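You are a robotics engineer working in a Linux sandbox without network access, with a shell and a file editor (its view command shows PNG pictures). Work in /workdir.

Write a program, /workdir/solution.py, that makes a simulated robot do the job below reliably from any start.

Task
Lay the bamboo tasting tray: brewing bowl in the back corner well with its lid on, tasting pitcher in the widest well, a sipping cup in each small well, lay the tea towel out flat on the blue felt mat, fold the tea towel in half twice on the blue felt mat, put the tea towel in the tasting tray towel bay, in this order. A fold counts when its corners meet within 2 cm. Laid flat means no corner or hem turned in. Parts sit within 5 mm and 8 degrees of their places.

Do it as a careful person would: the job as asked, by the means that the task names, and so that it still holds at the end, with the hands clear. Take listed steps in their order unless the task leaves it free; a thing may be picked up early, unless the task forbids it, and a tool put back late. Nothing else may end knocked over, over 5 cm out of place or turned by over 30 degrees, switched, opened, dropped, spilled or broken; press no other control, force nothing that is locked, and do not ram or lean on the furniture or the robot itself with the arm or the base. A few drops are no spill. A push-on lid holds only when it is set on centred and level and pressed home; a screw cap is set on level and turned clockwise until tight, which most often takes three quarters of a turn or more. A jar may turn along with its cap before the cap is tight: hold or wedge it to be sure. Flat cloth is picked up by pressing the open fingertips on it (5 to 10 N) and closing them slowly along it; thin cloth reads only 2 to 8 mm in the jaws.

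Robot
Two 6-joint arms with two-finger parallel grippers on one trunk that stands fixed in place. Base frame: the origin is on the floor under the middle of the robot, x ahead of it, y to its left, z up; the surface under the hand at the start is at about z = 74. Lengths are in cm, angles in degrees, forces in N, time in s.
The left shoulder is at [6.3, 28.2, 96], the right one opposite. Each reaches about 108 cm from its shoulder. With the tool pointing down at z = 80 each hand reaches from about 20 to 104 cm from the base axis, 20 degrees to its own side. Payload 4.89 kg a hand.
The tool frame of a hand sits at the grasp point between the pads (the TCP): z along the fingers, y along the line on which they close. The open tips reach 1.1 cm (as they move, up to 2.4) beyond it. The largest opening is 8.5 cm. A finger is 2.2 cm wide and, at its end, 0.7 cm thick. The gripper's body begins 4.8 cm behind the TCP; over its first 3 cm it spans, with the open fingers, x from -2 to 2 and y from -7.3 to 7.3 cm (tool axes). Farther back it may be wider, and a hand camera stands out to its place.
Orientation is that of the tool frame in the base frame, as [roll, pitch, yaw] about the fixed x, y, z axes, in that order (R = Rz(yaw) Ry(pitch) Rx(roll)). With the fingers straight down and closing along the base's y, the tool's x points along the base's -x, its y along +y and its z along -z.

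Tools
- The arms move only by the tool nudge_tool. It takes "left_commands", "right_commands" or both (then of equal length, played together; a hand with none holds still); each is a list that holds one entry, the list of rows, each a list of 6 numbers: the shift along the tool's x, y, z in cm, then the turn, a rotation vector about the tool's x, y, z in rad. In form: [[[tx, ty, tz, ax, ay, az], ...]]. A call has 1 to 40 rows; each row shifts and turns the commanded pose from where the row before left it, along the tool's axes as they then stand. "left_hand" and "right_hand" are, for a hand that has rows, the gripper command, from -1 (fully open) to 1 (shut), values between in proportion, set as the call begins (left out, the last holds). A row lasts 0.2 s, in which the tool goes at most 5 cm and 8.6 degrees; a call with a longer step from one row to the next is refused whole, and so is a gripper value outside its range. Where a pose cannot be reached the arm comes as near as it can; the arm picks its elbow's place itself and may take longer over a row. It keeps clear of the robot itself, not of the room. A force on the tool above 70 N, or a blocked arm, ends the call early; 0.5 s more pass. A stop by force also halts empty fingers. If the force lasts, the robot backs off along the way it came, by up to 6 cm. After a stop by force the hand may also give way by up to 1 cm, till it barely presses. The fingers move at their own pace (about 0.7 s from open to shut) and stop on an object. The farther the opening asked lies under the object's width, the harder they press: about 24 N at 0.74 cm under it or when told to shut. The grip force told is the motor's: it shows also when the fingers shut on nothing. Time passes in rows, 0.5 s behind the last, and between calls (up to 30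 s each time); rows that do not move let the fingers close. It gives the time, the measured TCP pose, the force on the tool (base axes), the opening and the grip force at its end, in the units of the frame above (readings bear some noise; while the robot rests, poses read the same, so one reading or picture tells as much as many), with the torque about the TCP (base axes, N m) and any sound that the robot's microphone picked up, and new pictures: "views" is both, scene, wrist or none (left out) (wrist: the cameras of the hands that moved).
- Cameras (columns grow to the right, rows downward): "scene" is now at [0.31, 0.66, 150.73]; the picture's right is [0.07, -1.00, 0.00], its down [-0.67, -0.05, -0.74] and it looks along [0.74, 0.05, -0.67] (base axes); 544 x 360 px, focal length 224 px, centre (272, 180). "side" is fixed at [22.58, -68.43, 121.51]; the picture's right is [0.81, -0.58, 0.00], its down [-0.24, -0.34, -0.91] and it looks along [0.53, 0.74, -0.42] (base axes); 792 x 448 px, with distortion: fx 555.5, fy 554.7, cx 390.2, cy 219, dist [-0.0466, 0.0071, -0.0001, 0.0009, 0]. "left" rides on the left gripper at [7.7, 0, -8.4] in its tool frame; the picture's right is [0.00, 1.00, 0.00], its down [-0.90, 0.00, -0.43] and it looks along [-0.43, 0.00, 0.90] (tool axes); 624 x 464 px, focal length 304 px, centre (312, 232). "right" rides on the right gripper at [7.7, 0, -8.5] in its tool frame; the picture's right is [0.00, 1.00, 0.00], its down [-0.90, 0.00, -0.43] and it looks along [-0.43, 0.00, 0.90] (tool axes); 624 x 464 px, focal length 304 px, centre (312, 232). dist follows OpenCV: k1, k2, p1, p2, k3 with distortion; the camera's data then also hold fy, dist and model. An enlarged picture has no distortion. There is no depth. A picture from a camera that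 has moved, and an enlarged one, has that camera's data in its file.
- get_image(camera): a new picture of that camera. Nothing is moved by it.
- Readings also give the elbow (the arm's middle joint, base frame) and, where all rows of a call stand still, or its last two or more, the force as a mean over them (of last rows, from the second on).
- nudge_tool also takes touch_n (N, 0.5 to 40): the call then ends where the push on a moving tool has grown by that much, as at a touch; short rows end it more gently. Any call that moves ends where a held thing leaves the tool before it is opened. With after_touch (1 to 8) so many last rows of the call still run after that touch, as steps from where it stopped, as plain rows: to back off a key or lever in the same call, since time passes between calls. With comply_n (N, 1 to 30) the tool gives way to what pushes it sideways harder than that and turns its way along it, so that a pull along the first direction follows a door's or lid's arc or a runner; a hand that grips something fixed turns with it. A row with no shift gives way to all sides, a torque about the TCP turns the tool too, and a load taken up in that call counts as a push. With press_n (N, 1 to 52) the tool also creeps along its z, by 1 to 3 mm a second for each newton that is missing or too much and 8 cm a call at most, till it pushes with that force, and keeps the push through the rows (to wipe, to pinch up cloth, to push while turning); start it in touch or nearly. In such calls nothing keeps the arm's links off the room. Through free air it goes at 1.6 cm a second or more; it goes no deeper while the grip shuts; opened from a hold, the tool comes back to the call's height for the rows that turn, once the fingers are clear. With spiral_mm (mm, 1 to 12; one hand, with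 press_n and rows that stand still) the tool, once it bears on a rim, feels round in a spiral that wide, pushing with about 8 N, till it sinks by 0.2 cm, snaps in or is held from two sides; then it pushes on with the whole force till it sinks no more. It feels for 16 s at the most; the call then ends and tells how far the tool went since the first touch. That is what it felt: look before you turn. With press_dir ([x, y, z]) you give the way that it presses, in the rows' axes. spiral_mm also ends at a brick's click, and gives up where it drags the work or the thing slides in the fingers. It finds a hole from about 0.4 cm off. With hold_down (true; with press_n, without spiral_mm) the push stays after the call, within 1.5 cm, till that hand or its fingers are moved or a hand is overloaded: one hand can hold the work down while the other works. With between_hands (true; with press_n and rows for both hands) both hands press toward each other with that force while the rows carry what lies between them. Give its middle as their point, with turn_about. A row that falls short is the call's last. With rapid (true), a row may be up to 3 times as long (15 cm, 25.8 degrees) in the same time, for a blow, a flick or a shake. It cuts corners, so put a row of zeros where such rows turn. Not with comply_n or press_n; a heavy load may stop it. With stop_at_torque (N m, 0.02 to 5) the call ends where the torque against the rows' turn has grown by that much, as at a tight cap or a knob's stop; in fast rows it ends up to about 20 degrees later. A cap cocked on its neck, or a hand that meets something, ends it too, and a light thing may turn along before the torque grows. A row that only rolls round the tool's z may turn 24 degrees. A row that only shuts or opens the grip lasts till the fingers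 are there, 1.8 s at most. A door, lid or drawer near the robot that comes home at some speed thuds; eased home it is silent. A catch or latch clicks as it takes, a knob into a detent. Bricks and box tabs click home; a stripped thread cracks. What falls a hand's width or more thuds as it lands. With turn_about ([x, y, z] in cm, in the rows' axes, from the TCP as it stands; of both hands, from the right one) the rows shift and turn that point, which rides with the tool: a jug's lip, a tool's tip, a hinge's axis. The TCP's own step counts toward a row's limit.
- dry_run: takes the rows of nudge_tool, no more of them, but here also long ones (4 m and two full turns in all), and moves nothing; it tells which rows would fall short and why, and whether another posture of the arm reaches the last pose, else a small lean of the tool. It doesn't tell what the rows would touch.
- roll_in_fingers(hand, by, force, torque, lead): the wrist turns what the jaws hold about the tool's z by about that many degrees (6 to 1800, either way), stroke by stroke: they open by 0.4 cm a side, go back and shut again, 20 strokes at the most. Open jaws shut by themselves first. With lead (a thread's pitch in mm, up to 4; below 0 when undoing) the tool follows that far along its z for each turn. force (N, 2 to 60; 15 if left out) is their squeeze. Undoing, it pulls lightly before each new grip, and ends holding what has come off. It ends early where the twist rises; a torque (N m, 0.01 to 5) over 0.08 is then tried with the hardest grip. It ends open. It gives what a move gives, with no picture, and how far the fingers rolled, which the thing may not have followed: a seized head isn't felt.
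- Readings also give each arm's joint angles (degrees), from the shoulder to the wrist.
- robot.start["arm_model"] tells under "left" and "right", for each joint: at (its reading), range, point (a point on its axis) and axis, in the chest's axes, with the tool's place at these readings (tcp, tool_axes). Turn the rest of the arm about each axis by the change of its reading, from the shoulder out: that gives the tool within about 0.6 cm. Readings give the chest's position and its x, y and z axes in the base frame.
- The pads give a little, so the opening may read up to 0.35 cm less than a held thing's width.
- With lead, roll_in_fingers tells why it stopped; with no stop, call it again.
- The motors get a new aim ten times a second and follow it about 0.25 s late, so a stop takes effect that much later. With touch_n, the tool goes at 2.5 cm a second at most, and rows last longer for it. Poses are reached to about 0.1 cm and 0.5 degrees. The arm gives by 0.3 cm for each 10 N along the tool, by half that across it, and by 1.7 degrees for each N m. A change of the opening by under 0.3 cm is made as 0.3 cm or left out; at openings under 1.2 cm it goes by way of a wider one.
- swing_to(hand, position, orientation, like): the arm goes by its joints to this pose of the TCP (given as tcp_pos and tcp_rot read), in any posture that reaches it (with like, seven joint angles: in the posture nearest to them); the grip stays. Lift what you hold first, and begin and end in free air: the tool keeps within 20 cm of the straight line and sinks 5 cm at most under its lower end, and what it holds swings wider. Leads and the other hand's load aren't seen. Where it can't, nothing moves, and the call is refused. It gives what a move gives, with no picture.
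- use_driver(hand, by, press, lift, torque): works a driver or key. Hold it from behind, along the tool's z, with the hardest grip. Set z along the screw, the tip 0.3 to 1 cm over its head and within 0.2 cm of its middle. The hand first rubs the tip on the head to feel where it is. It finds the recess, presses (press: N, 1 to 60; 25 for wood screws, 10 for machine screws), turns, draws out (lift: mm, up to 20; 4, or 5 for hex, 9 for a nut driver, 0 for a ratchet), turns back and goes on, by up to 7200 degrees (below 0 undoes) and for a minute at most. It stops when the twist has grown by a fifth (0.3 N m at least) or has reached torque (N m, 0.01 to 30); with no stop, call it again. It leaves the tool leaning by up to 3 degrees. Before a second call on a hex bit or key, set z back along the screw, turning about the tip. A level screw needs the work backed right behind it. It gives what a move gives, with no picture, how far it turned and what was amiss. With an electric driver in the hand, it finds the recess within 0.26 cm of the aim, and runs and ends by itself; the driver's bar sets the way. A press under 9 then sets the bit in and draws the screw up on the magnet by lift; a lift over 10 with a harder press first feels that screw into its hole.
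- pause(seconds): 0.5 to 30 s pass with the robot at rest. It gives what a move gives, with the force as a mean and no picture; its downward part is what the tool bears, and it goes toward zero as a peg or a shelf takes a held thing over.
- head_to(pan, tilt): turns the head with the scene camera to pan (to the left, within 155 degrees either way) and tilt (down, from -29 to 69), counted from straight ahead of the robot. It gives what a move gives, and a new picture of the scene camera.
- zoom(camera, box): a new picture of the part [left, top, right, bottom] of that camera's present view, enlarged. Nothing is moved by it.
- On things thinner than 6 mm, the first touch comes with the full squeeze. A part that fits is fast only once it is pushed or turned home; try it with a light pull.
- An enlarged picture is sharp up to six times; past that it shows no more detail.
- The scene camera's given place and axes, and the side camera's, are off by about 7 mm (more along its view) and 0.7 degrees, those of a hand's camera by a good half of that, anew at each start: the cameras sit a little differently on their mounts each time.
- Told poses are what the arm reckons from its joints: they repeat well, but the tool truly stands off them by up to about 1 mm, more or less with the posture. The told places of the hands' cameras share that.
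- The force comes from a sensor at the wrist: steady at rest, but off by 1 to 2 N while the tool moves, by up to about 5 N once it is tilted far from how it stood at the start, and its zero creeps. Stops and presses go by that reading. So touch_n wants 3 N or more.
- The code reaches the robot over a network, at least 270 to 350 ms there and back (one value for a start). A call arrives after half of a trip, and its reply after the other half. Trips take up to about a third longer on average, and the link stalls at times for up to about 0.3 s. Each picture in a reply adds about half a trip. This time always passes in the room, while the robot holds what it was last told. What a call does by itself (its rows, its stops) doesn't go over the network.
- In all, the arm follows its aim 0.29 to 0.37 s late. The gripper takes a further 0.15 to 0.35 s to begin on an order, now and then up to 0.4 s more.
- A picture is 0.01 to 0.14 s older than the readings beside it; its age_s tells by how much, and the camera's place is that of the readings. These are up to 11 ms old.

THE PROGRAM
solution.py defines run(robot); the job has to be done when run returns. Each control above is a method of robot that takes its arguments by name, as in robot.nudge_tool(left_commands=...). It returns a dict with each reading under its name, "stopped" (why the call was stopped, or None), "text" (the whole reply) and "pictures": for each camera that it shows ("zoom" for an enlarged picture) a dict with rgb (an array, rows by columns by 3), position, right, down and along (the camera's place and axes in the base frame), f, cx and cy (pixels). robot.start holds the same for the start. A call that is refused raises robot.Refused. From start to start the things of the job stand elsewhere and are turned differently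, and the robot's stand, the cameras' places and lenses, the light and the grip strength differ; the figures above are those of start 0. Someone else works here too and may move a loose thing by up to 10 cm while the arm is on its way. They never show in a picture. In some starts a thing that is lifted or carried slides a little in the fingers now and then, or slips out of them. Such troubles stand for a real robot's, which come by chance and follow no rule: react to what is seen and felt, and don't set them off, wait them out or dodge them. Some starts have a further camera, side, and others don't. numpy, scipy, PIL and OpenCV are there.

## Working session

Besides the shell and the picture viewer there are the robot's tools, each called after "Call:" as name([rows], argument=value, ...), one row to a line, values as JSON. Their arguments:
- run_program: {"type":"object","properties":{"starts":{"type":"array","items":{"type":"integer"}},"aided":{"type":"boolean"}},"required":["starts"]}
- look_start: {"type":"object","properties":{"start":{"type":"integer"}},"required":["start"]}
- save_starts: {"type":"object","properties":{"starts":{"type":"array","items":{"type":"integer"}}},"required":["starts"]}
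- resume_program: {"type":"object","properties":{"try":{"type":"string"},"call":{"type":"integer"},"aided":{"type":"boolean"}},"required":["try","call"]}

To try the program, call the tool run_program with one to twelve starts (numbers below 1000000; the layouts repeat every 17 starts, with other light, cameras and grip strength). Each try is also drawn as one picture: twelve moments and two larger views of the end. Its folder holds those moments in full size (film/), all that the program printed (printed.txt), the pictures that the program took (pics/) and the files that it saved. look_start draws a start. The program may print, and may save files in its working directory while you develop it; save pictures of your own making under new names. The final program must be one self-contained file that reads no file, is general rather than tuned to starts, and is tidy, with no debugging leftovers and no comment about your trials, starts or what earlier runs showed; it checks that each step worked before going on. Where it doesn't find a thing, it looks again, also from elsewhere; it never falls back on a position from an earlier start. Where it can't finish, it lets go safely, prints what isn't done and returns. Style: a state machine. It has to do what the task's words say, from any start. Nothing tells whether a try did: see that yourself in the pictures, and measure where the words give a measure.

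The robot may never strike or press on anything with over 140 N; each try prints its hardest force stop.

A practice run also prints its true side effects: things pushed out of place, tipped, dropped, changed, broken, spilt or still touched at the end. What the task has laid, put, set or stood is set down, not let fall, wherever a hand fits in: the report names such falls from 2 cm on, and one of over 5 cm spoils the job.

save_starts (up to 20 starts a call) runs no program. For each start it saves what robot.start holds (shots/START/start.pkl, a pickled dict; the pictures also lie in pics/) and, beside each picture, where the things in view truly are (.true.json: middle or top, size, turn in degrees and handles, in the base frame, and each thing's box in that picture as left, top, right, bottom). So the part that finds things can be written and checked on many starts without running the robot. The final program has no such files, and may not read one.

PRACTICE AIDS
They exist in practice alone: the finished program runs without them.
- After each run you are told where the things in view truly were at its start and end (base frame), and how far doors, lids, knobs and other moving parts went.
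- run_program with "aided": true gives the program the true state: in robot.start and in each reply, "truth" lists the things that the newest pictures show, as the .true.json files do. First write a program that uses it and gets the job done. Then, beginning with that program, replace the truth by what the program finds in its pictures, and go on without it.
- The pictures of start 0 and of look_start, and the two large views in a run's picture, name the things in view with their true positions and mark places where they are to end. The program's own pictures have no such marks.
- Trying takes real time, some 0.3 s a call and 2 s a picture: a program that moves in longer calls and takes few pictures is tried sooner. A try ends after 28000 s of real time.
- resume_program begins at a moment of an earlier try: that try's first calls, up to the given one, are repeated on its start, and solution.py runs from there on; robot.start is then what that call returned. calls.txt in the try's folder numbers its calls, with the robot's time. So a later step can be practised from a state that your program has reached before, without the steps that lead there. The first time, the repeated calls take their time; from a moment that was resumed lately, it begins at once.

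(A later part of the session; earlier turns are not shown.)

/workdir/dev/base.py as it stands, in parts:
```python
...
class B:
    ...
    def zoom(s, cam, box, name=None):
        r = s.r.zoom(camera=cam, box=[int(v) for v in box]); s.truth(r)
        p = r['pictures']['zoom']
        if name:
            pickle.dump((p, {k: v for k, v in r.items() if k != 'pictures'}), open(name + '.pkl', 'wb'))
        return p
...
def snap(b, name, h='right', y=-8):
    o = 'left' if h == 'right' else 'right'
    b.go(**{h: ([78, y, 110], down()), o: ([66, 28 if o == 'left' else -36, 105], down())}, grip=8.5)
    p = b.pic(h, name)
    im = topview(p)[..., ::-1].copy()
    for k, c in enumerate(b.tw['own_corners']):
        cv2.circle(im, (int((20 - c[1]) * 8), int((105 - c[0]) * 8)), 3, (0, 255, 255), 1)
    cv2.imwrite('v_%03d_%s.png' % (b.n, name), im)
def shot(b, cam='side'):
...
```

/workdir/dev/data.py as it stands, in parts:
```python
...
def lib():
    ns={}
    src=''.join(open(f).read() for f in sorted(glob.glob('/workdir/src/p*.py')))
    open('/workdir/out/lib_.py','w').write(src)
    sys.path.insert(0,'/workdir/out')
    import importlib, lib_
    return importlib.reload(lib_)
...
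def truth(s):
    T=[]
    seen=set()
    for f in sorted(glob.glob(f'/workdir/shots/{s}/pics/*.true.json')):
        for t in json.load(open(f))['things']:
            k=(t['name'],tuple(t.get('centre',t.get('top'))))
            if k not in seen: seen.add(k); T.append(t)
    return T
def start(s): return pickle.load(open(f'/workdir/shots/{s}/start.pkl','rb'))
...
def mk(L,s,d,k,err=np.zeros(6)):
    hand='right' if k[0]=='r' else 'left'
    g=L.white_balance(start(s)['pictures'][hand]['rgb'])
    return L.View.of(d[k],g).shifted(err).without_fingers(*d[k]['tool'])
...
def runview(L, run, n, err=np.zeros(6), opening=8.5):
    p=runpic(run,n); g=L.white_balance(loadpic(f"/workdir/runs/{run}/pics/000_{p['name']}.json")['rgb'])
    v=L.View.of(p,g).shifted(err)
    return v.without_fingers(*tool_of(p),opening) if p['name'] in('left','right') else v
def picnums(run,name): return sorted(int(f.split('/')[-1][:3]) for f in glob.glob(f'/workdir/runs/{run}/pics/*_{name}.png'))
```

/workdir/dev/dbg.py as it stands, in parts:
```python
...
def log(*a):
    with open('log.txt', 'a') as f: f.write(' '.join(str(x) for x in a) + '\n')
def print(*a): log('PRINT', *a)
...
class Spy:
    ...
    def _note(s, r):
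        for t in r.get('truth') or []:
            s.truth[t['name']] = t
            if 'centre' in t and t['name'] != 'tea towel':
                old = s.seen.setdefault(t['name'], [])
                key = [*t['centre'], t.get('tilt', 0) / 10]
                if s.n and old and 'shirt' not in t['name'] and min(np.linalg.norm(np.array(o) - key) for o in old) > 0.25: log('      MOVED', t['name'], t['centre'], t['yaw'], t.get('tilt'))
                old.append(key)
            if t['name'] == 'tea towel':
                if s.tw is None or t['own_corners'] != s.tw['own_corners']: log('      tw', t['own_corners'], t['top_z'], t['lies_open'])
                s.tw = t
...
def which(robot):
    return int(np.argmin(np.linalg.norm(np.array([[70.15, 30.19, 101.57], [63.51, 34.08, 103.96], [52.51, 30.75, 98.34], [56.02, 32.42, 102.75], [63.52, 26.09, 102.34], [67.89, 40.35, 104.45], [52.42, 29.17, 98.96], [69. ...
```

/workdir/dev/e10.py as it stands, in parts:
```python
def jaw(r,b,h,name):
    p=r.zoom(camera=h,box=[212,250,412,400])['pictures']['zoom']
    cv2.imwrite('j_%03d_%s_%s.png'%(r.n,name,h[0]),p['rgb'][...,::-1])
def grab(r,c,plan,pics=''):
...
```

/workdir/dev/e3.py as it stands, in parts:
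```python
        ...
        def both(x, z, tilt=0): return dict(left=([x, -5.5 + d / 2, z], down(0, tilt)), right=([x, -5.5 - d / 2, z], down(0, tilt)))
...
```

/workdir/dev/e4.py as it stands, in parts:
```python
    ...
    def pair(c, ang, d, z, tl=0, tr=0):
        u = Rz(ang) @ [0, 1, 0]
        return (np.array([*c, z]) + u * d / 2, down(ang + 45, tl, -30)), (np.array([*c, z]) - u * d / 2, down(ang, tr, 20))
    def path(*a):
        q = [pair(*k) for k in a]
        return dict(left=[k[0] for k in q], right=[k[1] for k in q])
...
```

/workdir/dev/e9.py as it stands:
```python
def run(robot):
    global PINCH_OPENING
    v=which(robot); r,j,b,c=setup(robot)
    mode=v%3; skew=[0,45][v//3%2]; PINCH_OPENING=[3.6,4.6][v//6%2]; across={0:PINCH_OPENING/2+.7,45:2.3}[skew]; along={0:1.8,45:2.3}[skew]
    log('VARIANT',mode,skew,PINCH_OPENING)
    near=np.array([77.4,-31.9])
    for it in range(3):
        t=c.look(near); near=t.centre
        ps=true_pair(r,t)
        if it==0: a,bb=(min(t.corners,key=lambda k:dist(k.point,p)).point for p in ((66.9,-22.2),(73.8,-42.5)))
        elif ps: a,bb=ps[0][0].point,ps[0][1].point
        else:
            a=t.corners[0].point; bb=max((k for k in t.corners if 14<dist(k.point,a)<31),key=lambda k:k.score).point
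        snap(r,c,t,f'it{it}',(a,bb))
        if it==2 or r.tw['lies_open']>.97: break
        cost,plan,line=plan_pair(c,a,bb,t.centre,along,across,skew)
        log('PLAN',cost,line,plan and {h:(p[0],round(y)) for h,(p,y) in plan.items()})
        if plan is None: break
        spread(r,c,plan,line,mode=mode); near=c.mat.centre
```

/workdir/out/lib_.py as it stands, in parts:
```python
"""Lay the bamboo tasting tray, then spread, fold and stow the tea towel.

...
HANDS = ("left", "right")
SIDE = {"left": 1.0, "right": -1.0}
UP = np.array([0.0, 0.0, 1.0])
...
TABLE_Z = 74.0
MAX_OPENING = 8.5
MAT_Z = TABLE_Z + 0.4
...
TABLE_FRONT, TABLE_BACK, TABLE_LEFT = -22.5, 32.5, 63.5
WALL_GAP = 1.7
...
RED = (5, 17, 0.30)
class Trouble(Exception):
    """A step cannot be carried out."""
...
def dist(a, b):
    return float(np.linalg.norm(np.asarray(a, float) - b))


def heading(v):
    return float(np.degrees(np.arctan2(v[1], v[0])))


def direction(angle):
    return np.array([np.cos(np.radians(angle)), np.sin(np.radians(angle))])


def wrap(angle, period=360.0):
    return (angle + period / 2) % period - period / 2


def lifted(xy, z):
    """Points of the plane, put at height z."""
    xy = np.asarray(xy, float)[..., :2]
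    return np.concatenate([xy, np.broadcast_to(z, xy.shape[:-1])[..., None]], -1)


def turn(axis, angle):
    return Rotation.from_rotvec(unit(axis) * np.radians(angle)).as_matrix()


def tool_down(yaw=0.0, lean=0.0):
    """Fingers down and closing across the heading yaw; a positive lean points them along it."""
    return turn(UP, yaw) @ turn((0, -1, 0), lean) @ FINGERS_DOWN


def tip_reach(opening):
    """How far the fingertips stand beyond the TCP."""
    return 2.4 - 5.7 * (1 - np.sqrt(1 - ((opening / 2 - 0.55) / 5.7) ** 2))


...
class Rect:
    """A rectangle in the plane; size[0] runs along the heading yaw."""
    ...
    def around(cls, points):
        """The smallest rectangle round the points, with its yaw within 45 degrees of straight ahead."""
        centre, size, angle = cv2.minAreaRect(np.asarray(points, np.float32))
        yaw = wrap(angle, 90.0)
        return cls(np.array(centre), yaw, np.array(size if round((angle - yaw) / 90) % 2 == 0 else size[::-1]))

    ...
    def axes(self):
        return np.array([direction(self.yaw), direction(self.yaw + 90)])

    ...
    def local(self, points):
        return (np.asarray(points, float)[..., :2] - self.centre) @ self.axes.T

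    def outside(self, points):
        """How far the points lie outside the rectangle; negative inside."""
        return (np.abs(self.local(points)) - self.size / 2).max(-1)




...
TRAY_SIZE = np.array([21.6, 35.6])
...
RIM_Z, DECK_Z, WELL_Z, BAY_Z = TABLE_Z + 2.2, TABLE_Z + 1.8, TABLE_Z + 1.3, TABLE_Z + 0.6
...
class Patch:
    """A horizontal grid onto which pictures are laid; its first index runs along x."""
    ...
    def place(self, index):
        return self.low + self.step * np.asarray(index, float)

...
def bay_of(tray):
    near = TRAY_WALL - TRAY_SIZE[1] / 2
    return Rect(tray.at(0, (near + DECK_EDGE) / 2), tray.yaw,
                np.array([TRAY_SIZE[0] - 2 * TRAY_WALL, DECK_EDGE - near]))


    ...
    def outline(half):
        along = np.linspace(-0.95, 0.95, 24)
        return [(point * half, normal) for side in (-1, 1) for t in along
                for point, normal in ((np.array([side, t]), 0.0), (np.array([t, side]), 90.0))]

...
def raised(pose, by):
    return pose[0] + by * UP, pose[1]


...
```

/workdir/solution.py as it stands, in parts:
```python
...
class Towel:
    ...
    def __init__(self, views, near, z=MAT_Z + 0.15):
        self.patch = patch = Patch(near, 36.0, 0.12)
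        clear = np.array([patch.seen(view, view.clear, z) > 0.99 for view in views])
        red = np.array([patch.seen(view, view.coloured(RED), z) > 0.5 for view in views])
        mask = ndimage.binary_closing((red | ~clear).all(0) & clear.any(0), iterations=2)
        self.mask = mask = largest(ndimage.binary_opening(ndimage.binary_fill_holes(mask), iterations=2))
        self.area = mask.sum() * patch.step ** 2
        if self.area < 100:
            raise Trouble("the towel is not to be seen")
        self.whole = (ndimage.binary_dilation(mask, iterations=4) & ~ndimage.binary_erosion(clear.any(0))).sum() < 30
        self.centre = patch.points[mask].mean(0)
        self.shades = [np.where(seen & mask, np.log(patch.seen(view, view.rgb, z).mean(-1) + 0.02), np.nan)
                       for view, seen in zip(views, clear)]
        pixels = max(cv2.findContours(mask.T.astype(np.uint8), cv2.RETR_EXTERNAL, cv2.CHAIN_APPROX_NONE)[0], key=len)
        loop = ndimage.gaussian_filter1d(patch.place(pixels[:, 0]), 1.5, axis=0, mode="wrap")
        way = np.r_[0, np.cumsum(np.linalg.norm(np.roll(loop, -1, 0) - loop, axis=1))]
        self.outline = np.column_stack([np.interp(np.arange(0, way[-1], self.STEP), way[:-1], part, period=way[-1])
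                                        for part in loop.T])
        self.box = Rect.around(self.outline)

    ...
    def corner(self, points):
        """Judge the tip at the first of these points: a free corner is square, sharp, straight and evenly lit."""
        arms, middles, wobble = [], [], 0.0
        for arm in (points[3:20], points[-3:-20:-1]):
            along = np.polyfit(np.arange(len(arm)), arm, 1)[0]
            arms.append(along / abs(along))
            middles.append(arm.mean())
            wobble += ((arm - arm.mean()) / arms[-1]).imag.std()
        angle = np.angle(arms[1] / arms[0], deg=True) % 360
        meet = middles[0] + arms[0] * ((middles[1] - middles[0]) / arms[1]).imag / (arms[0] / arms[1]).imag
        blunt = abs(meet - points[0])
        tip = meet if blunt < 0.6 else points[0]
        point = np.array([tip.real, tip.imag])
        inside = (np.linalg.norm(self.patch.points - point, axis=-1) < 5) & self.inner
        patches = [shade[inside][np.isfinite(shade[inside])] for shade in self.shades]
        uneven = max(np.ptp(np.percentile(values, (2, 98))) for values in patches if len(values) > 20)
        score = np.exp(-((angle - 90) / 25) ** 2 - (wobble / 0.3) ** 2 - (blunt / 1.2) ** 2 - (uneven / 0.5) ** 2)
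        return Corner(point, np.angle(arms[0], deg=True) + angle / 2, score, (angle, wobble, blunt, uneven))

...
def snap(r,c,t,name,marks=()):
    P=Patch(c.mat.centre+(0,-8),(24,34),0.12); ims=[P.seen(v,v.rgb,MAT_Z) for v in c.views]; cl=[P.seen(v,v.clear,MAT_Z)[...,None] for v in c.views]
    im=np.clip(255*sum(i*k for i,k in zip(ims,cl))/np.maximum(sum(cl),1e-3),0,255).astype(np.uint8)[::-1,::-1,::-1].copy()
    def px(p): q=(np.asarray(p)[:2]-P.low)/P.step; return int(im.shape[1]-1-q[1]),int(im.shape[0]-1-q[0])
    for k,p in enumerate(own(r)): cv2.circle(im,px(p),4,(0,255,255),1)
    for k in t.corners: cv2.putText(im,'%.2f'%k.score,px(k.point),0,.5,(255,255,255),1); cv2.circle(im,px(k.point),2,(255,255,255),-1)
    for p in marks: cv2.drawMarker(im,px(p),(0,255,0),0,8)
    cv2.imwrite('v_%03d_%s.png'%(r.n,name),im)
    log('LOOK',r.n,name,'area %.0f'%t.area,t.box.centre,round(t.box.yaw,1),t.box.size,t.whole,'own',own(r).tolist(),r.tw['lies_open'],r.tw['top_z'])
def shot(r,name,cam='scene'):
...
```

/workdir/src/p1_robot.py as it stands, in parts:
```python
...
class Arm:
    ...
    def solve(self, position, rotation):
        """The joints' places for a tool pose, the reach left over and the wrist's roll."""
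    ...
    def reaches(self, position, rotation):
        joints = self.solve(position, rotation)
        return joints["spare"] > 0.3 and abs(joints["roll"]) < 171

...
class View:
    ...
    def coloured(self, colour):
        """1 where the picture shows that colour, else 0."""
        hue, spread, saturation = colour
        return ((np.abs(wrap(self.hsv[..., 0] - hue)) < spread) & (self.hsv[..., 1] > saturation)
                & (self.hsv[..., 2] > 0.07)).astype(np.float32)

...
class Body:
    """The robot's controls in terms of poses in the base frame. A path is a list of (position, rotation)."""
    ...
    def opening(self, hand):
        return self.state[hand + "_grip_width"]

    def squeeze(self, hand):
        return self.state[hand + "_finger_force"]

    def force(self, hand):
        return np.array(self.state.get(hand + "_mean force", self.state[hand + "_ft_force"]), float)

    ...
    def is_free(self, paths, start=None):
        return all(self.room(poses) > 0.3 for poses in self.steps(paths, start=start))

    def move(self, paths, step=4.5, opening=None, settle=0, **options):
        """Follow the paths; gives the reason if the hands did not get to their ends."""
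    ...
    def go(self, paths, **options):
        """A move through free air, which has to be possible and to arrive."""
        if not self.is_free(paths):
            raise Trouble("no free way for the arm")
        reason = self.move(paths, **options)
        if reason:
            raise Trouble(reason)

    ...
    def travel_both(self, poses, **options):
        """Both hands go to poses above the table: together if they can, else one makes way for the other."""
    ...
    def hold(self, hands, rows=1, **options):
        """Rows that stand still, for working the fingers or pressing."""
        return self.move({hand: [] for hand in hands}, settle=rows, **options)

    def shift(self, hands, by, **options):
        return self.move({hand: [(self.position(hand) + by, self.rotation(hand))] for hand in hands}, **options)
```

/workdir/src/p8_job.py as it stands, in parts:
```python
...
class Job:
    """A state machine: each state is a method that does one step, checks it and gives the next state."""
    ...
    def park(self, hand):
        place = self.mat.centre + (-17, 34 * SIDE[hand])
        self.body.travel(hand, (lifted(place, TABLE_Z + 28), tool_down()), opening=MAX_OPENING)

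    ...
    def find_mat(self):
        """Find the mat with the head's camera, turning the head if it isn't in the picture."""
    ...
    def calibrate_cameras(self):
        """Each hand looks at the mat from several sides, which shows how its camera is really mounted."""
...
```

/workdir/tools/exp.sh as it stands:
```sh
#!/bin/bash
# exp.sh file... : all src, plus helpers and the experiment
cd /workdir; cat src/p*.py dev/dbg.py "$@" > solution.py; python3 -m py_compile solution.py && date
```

```bash
cd /workdir && cat > src/p5_towel.py <<'E'

# ---------------------------------------------------------------- seeing the towel

TOWEL_SIZE = np.array([27.4, 29.6])


@dataclass
class Corner:
    """A tip of the towel's outline, the two ways along the outline, and how likely it is a free corner."""
    point: np.ndarray
    onward: np.ndarray
    back: np.ndarray
    score: float
    index: int = 0
    features: tuple = ()


def outward(onward):
    """The normal that points out of an anticlockwise outline."""
    return np.array([onward[1], -onward[0]])


class Towel:
    """The towel's anticlockwise outline, from pictures taken from above."""
    STEP = 0.25

    def __init__(self, views, near, z=MAT_Z + 0.15):
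        self.patch = patch = Patch(near, 36.0, 0.12)
        clear = np.array([patch.seen(view, view.clear, z) > 0.99 for view in views])
        red = np.array([patch.seen(view, view.coloured(RED), z) > 0.5 for view in views])
        mask = ndimage.binary_closing((red | ~clear).all(0) & clear.any(0), iterations=2)
        labels, count = ndimage.label(ndimage.binary_opening(ndimage.binary_fill_holes(mask), iterations=2))
        blots = [blot for blot in (labels == k + 1 for k in range(count)) if blot.sum() * patch.step ** 2 > 80]
        if not blots:
            raise Trouble("the towel is not to be seen")
        self.mask = mask = min(blots, key=lambda blot: dist(patch.points[blot].mean(0), near))
        self.area = mask.sum() * patch.step ** 2
        self.whole = (ndimage.binary_dilation(mask, iterations=4) & ~ndimage.binary_erosion(clear.any(0))).sum() < 30
        self.centre = patch.points[mask].mean(0)
        self.shades = [np.where(seen & mask, np.log(patch.seen(view, view.rgb, z).mean(-1) + 0.02), np.nan)
                       for view, seen in zip(views, clear)]
        pixels = max(cv2.findContours(mask.T.astype(np.uint8), cv2.RETR_EXTERNAL, cv2.CHAIN_APPROX_NONE)[0], key=len)
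        loop = ndimage.gaussian_filter1d(patch.place(pixels[:, 0]), 1.5, axis=0, mode="wrap")
        if cv2.contourArea(loop.astype(np.float32), oriented=True) < 0:
            loop = loop[::-1]
        way = np.r_[0, np.cumsum(np.linalg.norm(np.roll(loop, -1, 0) - loop, axis=1))]
        self.outline = np.column_stack([np.interp(np.arange(0, way[-1], self.STEP), way[:-1], part, period=way[-1])
                                        for part in loop.T])
        self.box = Rect.around(self.outline)

    def rim(self, point, normal):
        """The point, moved along the normal onto the outline close to it; None if there is none."""
        offsets = self.outline - point
        beyond = offsets @ normal
        close = (np.abs(offsets @ outward(normal)) < 1.1) & (np.abs(beyond) < 3.5)
        return point + np.percentile(beyond[close], 80) * normal if close.any() else None

    @cached_property
    def corners(self):
        """The outline's tips."""
        points = self.outline @ (1, 1j)
        bend = np.angle((np.roll(points, -8) - points) / (points - np.roll(points, 8)), deg=True)
        tips = np.nonzero((bend > 30) & (bend == ndimage.maximum_filter1d(bend, 17, mode="wrap")))[0]
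        return [replace(self.corner(np.roll(points, -tip)), index=tip) for tip in tips]

    def corner(self, points):
        """Judge the tip at the first of these points: a free corner is square, sharp, straight and evenly lit."""
        arms, middles, wobble = [], [], 0.0
        for arm in (points[3:20], points[-3:-20:-1]):
            along = np.polyfit(np.arange(len(arm)), arm, 1)[0]
            arms.append(along / abs(along))
            middles.append(arm.mean())
            wobble += ((arm - arm.mean()) / arms[-1]).imag.std()
        angle = np.angle(arms[1] / arms[0], deg=True) % 360
        meet = middles[0] + arms[0] * ((middles[1] - middles[0]) / arms[1]).imag / (arms[0] / arms[1]).imag
        blunt = abs(meet - points[0])
        point, onward, back = (np.array([v.real, v.imag]) for v in (meet if blunt < 0.6 else points[0], *arms))
        inside = (np.linalg.norm(self.patch.points - point, axis=-1) < 5) & self.inner
        patches = [shade[inside][np.isfinite(shade[inside])] for shade in self.shades]
        uneven = max([np.ptp(np.percentile(values, (2, 98))) for values in patches if len(values) > 20], default=1.0)
        score = np.exp(-((angle - 90) / 25) ** 2 - (wobble / 0.3) ** 2 - (blunt / 1.2) ** 2 - (uneven / 0.5) ** 2)
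        return Corner(point, onward, back, score, 0, (angle, wobble, blunt, uneven))

    @cached_property
    def inner(self):
        return ndimage.binary_erosion(self.mask, iterations=3)

    def hems(self):
        """Pairs of tips in anticlockwise order, each with the likelihood that they are the ends of one hem."""
        pairs = []
        for first, second in permutations(self.corners, 2):
            span = dist(first.point, second.point)
            way = (second.index - first.index) % len(self.outline) * self.STEP
            if 13 < span < TOWEL_SIZE[1] + 1.5 and way < len(self.outline) * self.STEP / 2:
                shape = (max(TOWEL_SIZE[0] - span, 0) / 9) ** 2 + ((way - span) / 6) ** 2
                pairs.append(((first.score + 0.08) * (second.score + 0.08) * np.exp(-shape), first, second))
        return sorted(pairs, key=lambda pair: -pair[0])

    def gaps(self):
        """How far the outline stays away from each corner of its box."""
        return np.array([np.linalg.norm(self.outline - self.box.at(*self.box.size * signs / 2), axis=1).min()
                         for signs in product((-1, 1), repeat=2)])
E
cat > src/p6_cloth.py <<'E'

# ---------------------------------------------------------------- handling the towel

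PINCH_OPENING = 3.6
PINCH_FORCE = 7.0
PINCH_INSET = 0.8
PINCH_ALONG = 1.6
RELEASE_OPENING = 5.5
LAY_HEIGHT = 1.0
FOLD_HEIGHT, FOLD_SHORT, FOLD_LEAN = 1.0, 1.0, 0.0


def by_tips(tips, rotation, opening=0.0):
    """The tool's pose that puts the fingertips at a point."""
    return tips - tip_reach(opening) * rotation[:, 2], rotation


def as_paths(stations):
    """A list of poses for each hand, from a list of stations that each give all hands' poses."""
    return {hand: [station[hand] for station in stations] for hand in stations[0]}


def all_raised(poses, by):
    return {hand: raised(pose, by) for hand, pose in poses.items()}


@dataclass
class Pinch:
    """Where a hand takes the cloth: the middle between the fingertips and the heading across which they close."""
    point: np.ndarray
    yaw: float
    pose: tuple


class Cloth:
    """Looking at the towel, pinching it and moving it, with one hand or both."""

    def __init__(self, body, mat):
        self.body, self.mat = body, mat

    def tips(self, hand):
        position, rotation = self.body.pose(hand)
        return position + tip_reach(self.body.opening(hand)) * rotation[:, 2]

    def reaching(self, hand, tips, rotation):
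        """The pose with shut fingertips at a point, leaning away from the arm's base as far as it has to."""
        arm = self.body.arm[hand]
        axis = np.cross(lifted(tips - arm.base, 0.0), UP)
        poses = (by_tips(tips, turn(axis, lean) @ rotation) for lean in range(0, 50, 2))
        return next((pose for pose in poses if arm.solve(*pose)["spare"] > 1.2), by_tips(tips, rotation))

    def look(self, near, z=MAT_Z + 0.15):
        """The towel as both hands see it from either side of a place."""
        body = self.body
        x, y = min(near[0], self.mat.centre[0]) - 2, near[1]
        poses = {hand: self.reaching(hand, np.array([x, y + 11 * SIDE[hand], TABLE_Z + 27]), tool_down(-90 * SIDE[hand]))
                 for hand in HANDS}
        body.travel_both(poses, opening=MAX_OPENING, settle=1)
        self.views = [body.look(hand) for hand in HANDS]
        return Towel(self.views, near, z)

    # ---- pinching

    def pinch_at(self, hand, point, yaw):
        """Open fingertips on the cloth, closing across the heading yaw; None if the arm cannot get there."""
        arm, z = self.body.arm[hand], MAT_Z if self.mat.outside(point) < 1 else TABLE_Z
        for lean in sorted(range(-36, 37, 2), key=abs):
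            rotation = tool_down(yaw, lean)
            pose = by_tips(lifted(point, z + 1.1 * abs(rotation[2, 0])), rotation, PINCH_OPENING)
            if all(arm.reaches(*raised(pose, by)) for by in (-0.5, 5.0)) and arm.solve(*pose)["spare"] > 0.7:
                return Pinch(point, yaw, pose)
        return None

    def pinch_on_rim(self, hand, towel, point, normal, yaw):
        """A pinch with one fingertip on the cloth and the other just beyond its rim, so that little is doubled."""
        rim = towel.rim(point, normal)
        return None if rim is None else self.pinch_at(hand, rim - PINCH_INSET * normal, yaw)

    def take(self, pinches):
        """Press the open fingertips on the cloth and close them along it."""
        body, hands = self.body, list(pinches)
        body.move({hand: [raised(pinch.pose, 0.5)] for hand, pinch in pinches.items()}, step=0.5, touch_n=4)
        for _ in range(3):
            body.hold(hands, rows=4, press_n=PINCH_FORCE)
            if all(body.force(hand)[2] > PINCH_FORCE / 2 for hand in hands):
                break
        body.hold(hands, rows=2, opening=0.0, press_n=PINCH_FORCE)
        body.shift(hands, 0.6 * UP, step=0.4)
        for hand in hands:
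            if self.holds(hand) and body.squeeze(hand) < 12:
                body.hold([hand], opening=body.opening(hand) + 0.35)
                body.hold([hand], rows=2, opening=0.0)
        if not all(self.holds(hand) for hand in hands):
            raise Trouble("the fingers did not catch the towel")

    def holds(self, hand):
        return 0.05 < self.body.opening(hand) < 2.5 and self.body.squeeze(hand) > 1.5

    def carry(self, stations, step=2.2, settle=1):
        self.body.go(as_paths(stations), step=step, settle=settle)
        if not all(self.holds(hand) for hand in stations[0]):
            raise Trouble("the towel has left the fingers")

    def release(self, hands, away=np.zeros(3)):
        body = self.body
        body.hold(hands, rows=2, opening=RELEASE_OPENING)
        body.move({hand: [(body.position(hand) + by, body.rotation(hand)) for by in (away + UP, away + 8 * UP)]
                   for hand in hands}, step=2.0)

    # ---- spreading

    def abreast(self, middle, z, span, turns, line=90.0):
        """Both hands on a hem that runs along the heading line from the right hand to the left one."""
        return {hand: self.reaching(hand, lifted(middle + SIDE[hand] * span / 2 * direction(line), MAT_Z + z),
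                                    tool_down(line + turns[hand])) for hand in HANDS}

    def lift_stations(self, pinches, turns):
        left, right = (pinches[hand].point for hand in HANDS)
        middle, span, line = (left + right) / 2, dist(left, right) - 0.5, heading(left - right)
        return [self.abreast(middle + share * (self.mat.centre - middle), 6 + 25 * share, span, turns,
                             line + share * wrap(90 - line)) for share in np.linspace(0, 1, 5)]

    def lay_stations(self, span, turns):
        """The hanging towel touches down beyond the mat's middle and is drawn out towards the robot."""
        return [self.abreast(self.mat.centre + (x, 0), z, span, turns)
                for x, z in ((22, 29), (17, 23), (-10, 5), (-13.5, LAY_HEIGHT))]

    def plan_spread(self, towel, shunned=()):
        """The best hem to lift the towel by, as each hand's pinch and its turn against the hem."""
        best = (0.0, None, None)
        for merit, first, second in towel.hems():
            ends = [(first.point + PINCH_ALONG * first.onward, outward(first.onward), heading(first.onward)),
                    (second.point + PINCH_ALONG * second.back, -outward(second.back), heading(second.back))]
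            for flipped, halves in product((False, True), product((0, 180), repeat=2)):
                worth = merit * (0.5 if flipped else 1.0) * 0.97 ** (sum(halves) / 180)
                if worth <= best[0]:
                    continue
                pinches = {hand: self.pinch_on_rim(hand, towel, point, normal, yaw + half)
                           for hand, (point, normal, yaw), half in zip(HANDS, ends[::-1] if flipped else ends, halves)}
                if None in pinches.values():
                    continue
                turns = {"left": 180 + halves[0], "right": halves[1]}
                poses = {hand: pinch.pose for hand, pinch in pinches.items()}
                stations = [poses, *self.lift_stations(pinches, turns), *self.lay_stations(26.0, turns)]
                if self.body.is_free(as_paths(stations), start=all_raised(poses, 5)):
                    best = (worth, pinches, turns)
        if best[1] is None:
            raise Trouble("no way to take the towel")
        return best[1:]

    def pull(self):
        """How hard the towel draws the hands together."""
        self.body.hold(HANDS, rows=3)
        return (self.body.force("right") - self.body.force("left"))[1] / 2

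    def stretch(self, turns):
        """Part the hands till the hem between them is just taut; gives their distance."""
        span, slack = dist(self.tips("left"), self.tips("right")), self.pull()
        while span < 31:
            span += 1.0
            self.carry([self.abreast(self.mat.centre, 31, span, turns)], step=0.4, settle=0)
            pull = self.pull() - slack
            if pull > 0.9:
                return span - pull / 2.2
        return span

    # ---- folding

    def plan_fold(self, towel, normal, hands):
        """Pinches on the side of the towel's box that faces along the normal: at its ends, or in its middle."""
        box, along = towel.box, outward(normal)
        middle = box.centre + normal * np.abs(box.axes @ normal) @ box.size / 2
        spread = (np.abs(box.axes @ along) @ box.size / 2 - PINCH_ALONG) * (len(hands) - 1)
        return {hand: self.pinch_on_rim(hand, towel, middle - SIDE[hand] * spread * along, normal,
                                        heading(SIDE[hand] * along)) for hand in hands}

    def over(self, pinches, normal, gone, z, lean=0.0):
        """The hands so far from their pinches against the normal, at that height."""
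        return {hand: self.reaching(hand, lifted(pinch.point - gone[hand] * normal, MAT_Z + z),
                                    turn(np.cross(lifted(normal, 0.0), UP), lean) @ tool_down(pinch.yaw))
                for hand, pinch in pinches.items()}

    def fold(self, towel, pinches, normal):
        """Carry the pinched side over, see where the opposite side now lies, and set it down on that."""
        length = np.abs(towel.box.axes @ normal) @ towel.box.size
        arc = [(0.03, 0.09), (0.13, 0.22), (0.28, 0.32), (0.45, 0.34), (0.6, 0.28), (0.7, 0.2)]
        self.carry([self.over(pinches, normal, dict.fromkeys(pinches, x * length), z * length, x * FOLD_LEAN)
                    for x, z in arc], step=1.5)
        self.views = [self.body.look(hand) for hand in pinches]
        below, gone = Towel(self.views, towel.centre), {}
        for hand, pinch in pinches.items():
            rim = below.rim(pinch.point - (length - 2) * normal, -normal)
            if rim is None:
                raise Trouble("the towel's lower layer has moved")
            gone[hand] = (pinch.point - rim) @ normal - FOLD_SHORT
        log('GONE', length, gone)
        self.carry([self.over(pinches, normal, {hand: way - 1.5 for hand, way in gone.items()}, FOLD_HEIGHT + 1.5, FOLD_LEAN),
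                    self.over(pinches, normal, gone, FOLD_HEIGHT, FOLD_LEAN)], step=1.0)
        log('FOLDTIPS', {hand: self.tips(hand) for hand in pinches})
        self.release(list(pinches), lifted(-1.5 * normal, 0.0))
E
cat > dev/tw.py <<'E'

def setup(robot, cal=True):
    r=Spy(robot); j=Job(r)
    for h in HANDS: j.body.gains.setdefault(h,np.ones(3))
    if cal:
        j.find_mat(); j.calibrate_cameras()
    else:
        j.mat=Rect(np.array([81,-5.5]),0.,np.array([36.,35.])); j.body.walls=j.mat.centre+(TABLE_BACK,TABLE_LEFT)+WALL_GAP
    log('CAL',{h:e.round(5).tolist() for h,e in j.body.camera_error.items()})
    return r,j,j.body,Cloth(j.body,j.mat)
def own(r): return np.array(r.tw['own_corners']) if r.tw else np.zeros((4,3))
def snap(r,c,t,name,marks=(),at=None,half=(22,24)):
    P=Patch(c.mat.centre if at is None else at,half,0.1); ims=[P.seen(v,v.rgb,MAT_Z) for v in c.views]; cl=[P.seen(v,v.clear,MAT_Z)[...,None] for v in c.views]
    im=np.clip(255*sum(i*k for i,k in zip(ims,cl))/np.maximum(sum(cl),1e-3),0,255).astype(np.uint8)[::-1,::-1,::-1].copy()
    def px(p): q=(np.asarray(p)[:2]-P.low)/P.step; return int(im.shape[1]-1-q[1]),int(im.shape[0]-1-q[0])
    for k,p in enumerate(own(r)): cv2.circle(im,px(p),4,(0,255,255),1)
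    for k in t.corners: cv2.putText(im,'%.2f'%k.score,px(k.point),0,.5,(255,255,255),1); cv2.circle(im,px(k.point),2,(255,255,255),-1)
    for p in marks: cv2.drawMarker(im,px(p),(0,255,0),0,10,2)
    if r.tw: cv2.putText(im,'%d%% z%.1f'%(100*r.tw['lies_open'],r.tw['top_z']),(5,im.shape[0]-8),0,.7,(0,255,255),2)
    cv2.imwrite('v_%03d_%s.png'%(r.n,name),im)
    log('LOOK',r.n,name,'area %.0f'%t.area,t.box.centre,round(t.box.yaw,1),t.box.size,t.gaps(),t.whole,'own',own(r).tolist(),r.tw and r.tw['lies_open'],r.tw and r.tw['top_z'])
def jaw(r,h,name):
    p=r.zoom(camera=h,box=[192,150,432,330])['pictures']['zoom']
    cv2.imwrite('j_%03d_%s_%s.png'%(r.n,name,h[0]),p['rgb'][...,::-1])
def true_tray(r):
    t=r.truth['bamboo tasting tray']; return Rect(np.array(t['centre'][:2]),t['yaw']+90,TRAY_SIZE)
E
cat > dev/e12.py <<'E'
def isflat(t):
    return t.area>.95*TOWEL_SIZE.prod() and t.gaps().max()<1.6
def hover(c,P): c.body.travel_both({h:raised(p.pose,5) for h,p in P.items()},opening=PINCH_OPENING)
def run(robot):
    global LAY_HEIGHT,FOLD_HEIGHT,FOLD_SHORT,FOLD_LEAN,PINCH_INSET,PINCH_OPENING
    v=which(robot); r,j,b,c=setup(robot)
    LAY_HEIGHT=[.6,1.6][v%2]; FOLD_HEIGHT,FOLD_LEAN=[(1.,0),(2.,0),(2.2,35)][v%3]
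    log('VARIANT',LAY_HEIGHT,FOLD_HEIGHT,FOLD_LEAN)
    near=np.array([77.4,-31.9])
    for it in range(5):
        t=c.look(near); near=t.centre
        if isflat(t) or it==4: snap(r,c,t,f'it{it}',at=near); break
        P,turns=c.plan_spread(t); snap(r,c,t,f'it{it}',[p.point for p in P.values()],at=near)
        log('PLAN',{h:(p.point,round(p.yaw)) for h,p in P.items()},turns)
        try:
            hover(c,P); c.take(P); log('PINCH',[(b.opening(h),b.squeeze(h)) for h in HANDS])
            c.carry(c.lift_stations(P,turns),step=2.5); span=c.stretch(turns)
            r.get_image(camera='left'); log('HANG',span,own(r).tolist(),r.tw['top_z'],c.tips('left'),c.tips('right'))
            near=c.mat.centre; c.carry(c.lay_stations(span,turns))
        except Trouble as e:
            log('TROUBLE',e,[(b.opening(h),b.squeeze(h)) for h in HANDS])
            if b.position('left')[2]>85: b.move(as_paths(c.lay_stations(22,turns)),step=2.5); near=c.mat.centre
        c.release(HANDS)
    if not isflat(t): return
    for k,hands in enumerate((HANDS,['left'])):
        n=t.box.axes[k]; P=c.plan_fold(t,n,hands); log('PLAN',{h:p and (p.point,round(p.yaw),p.pose[1][2,2]) for h,p in P.items()})
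        if k: j.park('right')
        hover(c,P); c.take(P); log('PINCH',[(b.opening(h),b.squeeze(h)) for h in hands])
        for h in hands: jaw(r,h,f'f{k}')
        log('PINCHED',own(r).tolist())
        c.fold(t,P,n)
        t=c.look(t.centre-n*7); snap(r,c,t,f'fold{k}')
    PINCH_OPENING,PINCH_INSET=[(3.6,.8),(5.,1.2),(6.,1.2)][v//4]; log('STOW',PINCH_OPENING,PINCH_INSET)
    n=t.box.axes[1]; P=c.plan_fold(t,n,['left']); j.park('right'); hover(c,P); c.take(P); log('PINCH',b.opening('left'),b.squeeze('left')); jaw(r,'left','st')
    tray=true_tray(r); bay=bay_of(tray); p=P['left']; yaw=p.yaw+wrap(tray.yaw-t.box.yaw)
    def at(xy,z,yaw): return {'left':c.reaching('left',lifted(xy,z),tool_down(yaw))}
    S=[at(p.point,MAT_Z+3,p.yaw),at(p.point-3*n,MAT_Z+17,p.yaw),at(bay.at(0,-8),MAT_Z+17,yaw),at(bay.at(0,-6),BAY_Z+12,yaw),at(bay.at(0,1),BAY_Z+7,yaw),at(bay.at(0,5),BAY_Z+1.6,yaw)]
    c.carry(S[:3],step=1.5); r.get_image(camera='left'); log('HANG',own(r).tolist(),r.tw['top_z'],c.tips('left'))
    c.carry(S[3:],step=1.2); c.release(['left'])
    t=c.look(bay.centre,BAY_Z+.5); snap(r,c,t,'bay',at=bay.centre); log('BAY',bay.local(own(r)).tolist())
E
tools/exp.sh dev/tw.py dev/e12.py
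cat > out/t1.py <<'E'
import sys,re,ast,time; sys.path.insert(0,'/workdir/dev')
from data import *
L=lib()
class R: pass
ims=[]
for s in range(12):
    run=f'016_start{s}'; lg=open(f'/workdir/runs/{run}/log.txt').read()
    E={h:np.array(e) for h,e in ast.literal_eval(re.search(r'CAL (.*)',lg)[1]).items()}
    r=R(); r.start=start(s); b=L.Body(r); mat=L.Rect(np.array([81,-5.5]),0.,np.array([36.,35.])); b.walls=mat.centre+(L.TABLE_BACK,L.TABLE_LEFT)+L.WALL_GAP; c=L.Cloth(b,mat)
    ls,rs=picnums(run,'left')[6:],picnums(run,'right')[6:]
    for k,(a,bb,line) in enumerate(zip(ls,rs,re.findall(r'LOOK.*',lg))):
        if k==0 and s>2: continue
        V=[runview(L,run,a,E['left']),runview(L,run,bb,E['right'])]
        O=np.array(ast.literal_eval(re.search(r'own (\[\[.*\]\])',line)[1])); t0=time.time()
        t=L.Towel(V,O.mean(0)[:2]); t1=time.time()
        try: P,turns=c.plan_spread(t)
        except L.Trouble as e: print(s,k,e); continue
        print(s,k,'%.1f %.1f'%(t1-t0,time.time()-t1),{h:(p.point.round(1),round(p.yaw),round(np.degrees(np.arccos(-p.pose[1][2,2]))),np.linalg.norm(O[:,:2]-p.point,axis=1).min().round(1)) for h,p in P.items()},turns,[round(h[0],2) for h in t.hems()[:3]])
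E
python out/t1.py 2>&1 | sed 's/np.float64//g; s/array//g'
```

```text
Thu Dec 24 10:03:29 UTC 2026
0 0 0.2 0.2 {'left': (([ 67.5, -23.8]), -98, 0, (1.7)), 'right': (([ 72.5, -41.1]), 135, 0, (2.0))} {'left': 180, 'right': 0} [(0.15), (0.12), (0.02)]
0 1 0.2 0.2 {'left': (([92.9,  3.7]), -93, 22, (2.0)), 'right': (([ 90.8, -17.5]), 88, 0, (0.9))} {'left': 180, 'right': 0} [(0.55), (0.3), (0.04)]
1 0 0.2 0.1 {'left': (([ 67.7, -23.9]), -99, 0, (1.9)), 'right': (([ 72.7, -41.1]), 136, 0, (2.0))} {'left': 180, 'right': 0} [(0.12), (0.12), (0.02)]
1 1 0.1 0.1 {'left': (([ 68.1, -24. ]), -7, 0, (2.3)), 'right': (([ 85. , -38.2]), 102, 0, (1.0))} {'left': 180, 'right': 0} [(0.02), (0.01), (0.01)]
1 2 0.1 0.1 {'left': (([84.1, -8.5]), -150, 6, (6.7)), 'right': (([ 66.3, -23.2]), 79, 0, (2.2))} {'left': 180, 'right': 0} [(0.02), (0.02), (0.02)]
2 0 0.2 0.1 {'left': (([ 67.6, -23.8]), -100, 0, (1.7)), 'right': (([ 72.6, -41. ]), 136, 0, (1.9))} {'left': 180, 'right': 0} [(0.12), (0.1), (0.02)]
2 1 0.1 0.1 {'left': (([92.8,  3.7]), -91, 20, (2.1)), 'right': (([ 90.1, -19.9]), 75, 0, (1.9))} {'left': 180, 'right': 0} [(0.88), (0.33), (0.05)]
2 2 0.2 0.1 {'left': (([ 68.5, -18.2]), 0, 0, (1.7)), 'right': (([ 92.1, -18. ]), 9, 0, (1.5))} {'left': 180, 'right': 180} [(0.73), (0.65), (0.45)]
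3 1 0.1 0.1 {'left': (([92. ,  5.5]), -83, 8, (1.9)), 'right': (([ 86.1, -15.7]), 53, 0, (1.6))} {'left': 180, 'right': 0} [(0.52), (0.14), (0.12)]
3 2 0.1 0.1 {'left': (([68., 10.]), -46, 0, (4.4)), 'right': (([86.6, -0.4]), 161, 0, (1.8))} {'left': 180, 'right': 0} [(0.06), (0.02), (0.01)]
4 1 0.1 0.1 {'left': (([91.5,  2.9]), -96, 18, (1.1)), 'right': (([ 87.1, -17.4]), 55, 0, (1.9))} {'left': 180, 'right': 0} [(0.23), (0.12), (0.02)]
4 2 0.1 0.1 {'left': (([67.8,  8.3]), -33, 0, (6.1)), 'right': (([90.1,  0.3]), -173, 6, (4.3))} {'left': 180, 'right': 0} [(0.02), (0.01), (0.01)]
5 1 0.1 0.1 {'left': (([93.3,  5. ]), 179, 8, (1.7)), 'right': (([67.2,  4.8]), 4, 0, (2.0))} {'left': 180, 'right': 0} [(0.56), (0.06), (0.04)]
5 2 0.1 0.1 {'left': (([92.9,  5.1]), -178, 8, (1.8)), 'right': (([66.9,  6.1]), -5, 0, (1.9))} {'left': 180, 'right': 0} [(0.11), (0.05), (0.04)]
6 1 0.1 0.1 {'left': (([91.5,  4.3]), -90, 10, (1.9)), 'right': (([ 88. , -19.6]), 78, 0, (1.8))} {'left': 180, 'right': 0} [(0.87), (0.34), (0.05)]
6 2 0.1 0.1 {'left': (([ 69. , -18.4]), -4, 0, (3.0)), 'right': (([ 90.6, -18.8]), 8, 0, (1.7))} {'left': 180, 'right': 180} [(0.62), (0.54), (0.35)]
7 1 0.1 0.1 {'left': (([91.1,  5.4]), -88, 6, (2.0)), 'right': (([ 85.2, -15. ]), 48, 0, (1.7))} {'left': 180, 'right': 0} [(0.66), (0.17), (0.01)]
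7 2 0.1 0.1 {'left': (([ 68.7, -18.1]), -5, 0, (3.0)), 'right': (([ 90.4, -19. ]), 5, 0, (1.7))} {'left': 180, 'right': 180} [(0.72), (0.55), (0.07)]
8 1 0.1 0.1 {'left': (([91.2,  3.9]), -90, 10, (2.1)), 'right': (([ 88.3, -20. ]), 79, 0, (1.8))} {'left': 180, 'right': 0} [(0.87), (0.28), (0.07)]
8 2 0.1 0.1 {'left': (([ 69.1, -18.1]), -2, 0, (2.8)), 'right': (([ 90.7, -18.9]), 2, 0, (1.4))} {'left': 180, 'right': 180} [(0.6), (0.51), (0.43)]
9 1 0.1 0.1 {'left': (([92.4,  4.6]), -87, 12, (2.0)), 'right': (([ 87.8, -17.5]), 51, 0, (1.7))} {'left': 180, 'right': 0} [(0.76), (0.15), (0.09)]
9 2 0.2 0.1 {'left': (([86.8,  5.8]), -87, 0, (1.9)), 'right': (([ 86.9, -18.2]), 87, 0, (2.0))} {'left': 180, 'right': 0} [(0.85), (0.07), (0.06)]
10 1 0.1 0.1 {'left': (([90.9,  6.9]), -174, 2, (1.9)), 'right': (([66.6,  5.2]), -17, 0, (1.8))} {'left': 180, 'right': 0} [(0.25), (0.08), (0.05)]
10 2 0.1 0.1 {'left': (([92.,  4.]), -89, 12, (1.9)), 'right': (([ 90.9, -19.6]), 78, 0, (1.7))} {'left': 180, 'right': 0} [(0.19), (0.07), (0.06)]
11 1 0.1 0.1 {'left': (([91.5,  4.5]), 340, 4, (0.7)), 'right': (([67.2,  5. ]), -24, 0, (1.9))} {'left': 360, 'right': 0} [(0.04), (0.02), (0.02)]
11 2 0.1 0.1 {'left': (([88. , -0.5]), -105, 6, (2.1)), 'right': (([ 82.2, -19.6]), 70, 0, (0.8))} {'left': 180, 'right': 0} [(0.25), (0.06), (0.03)]
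```

```bash
cd /workdir && sed -i 's/worth = merit \* (0.5 if flipped/worth = merit * (FLIP_WORTH if flipped/; s/^LAY_HEIGHT = 1.0/LAY_HEIGHT = 1.0\nFLIP_WORTH = 0.5/' src/p6_cloth.py && sed -i 's/global LAY_HEIGHT,/global FLIP_WORTH,LAY_HEIGHT,/; s/LAY_HEIGHT=\[.6,1.6\]\[v%2\];/LAY_HEIGHT=[.6,1.6][v\/\/2%2]; FLIP_WORTH=[.5,.1][v%2];/; s/log(.VARIANT.,LAY/log("VARIANT",FLIP_WORTH,LAY/' dev/e12.py && tools/exp.sh dev/tw.py dev/e12.py && grep -n "FLIP_WORTH" solution.py
```

```text
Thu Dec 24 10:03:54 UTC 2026
916:FLIP_WORTH = 0.5
1042:                worth = merit * (FLIP_WORTH if flipped else 1.0) * 0.97 ** (sum(halves) / 180)
1417:    global FLIP_WORTH,LAY_HEIGHT,FOLD_HEIGHT,FOLD_SHORT,FOLD_LEAN,PINCH_INSET,PINCH_OPENING
1419:    LAY_HEIGHT=[.6,1.6][v//2%2]; FLIP_WORTH=[.5,.1][v%2]; FOLD_HEIGHT,FOLD_LEAN=[(1.,0),(2.,0),(2.2,35)][v%3]
1420:    log("VARIANT",FLIP_WORTH,LAY_HEIGHT,FOLD_HEIGHT,FOLD_LEAN)
```

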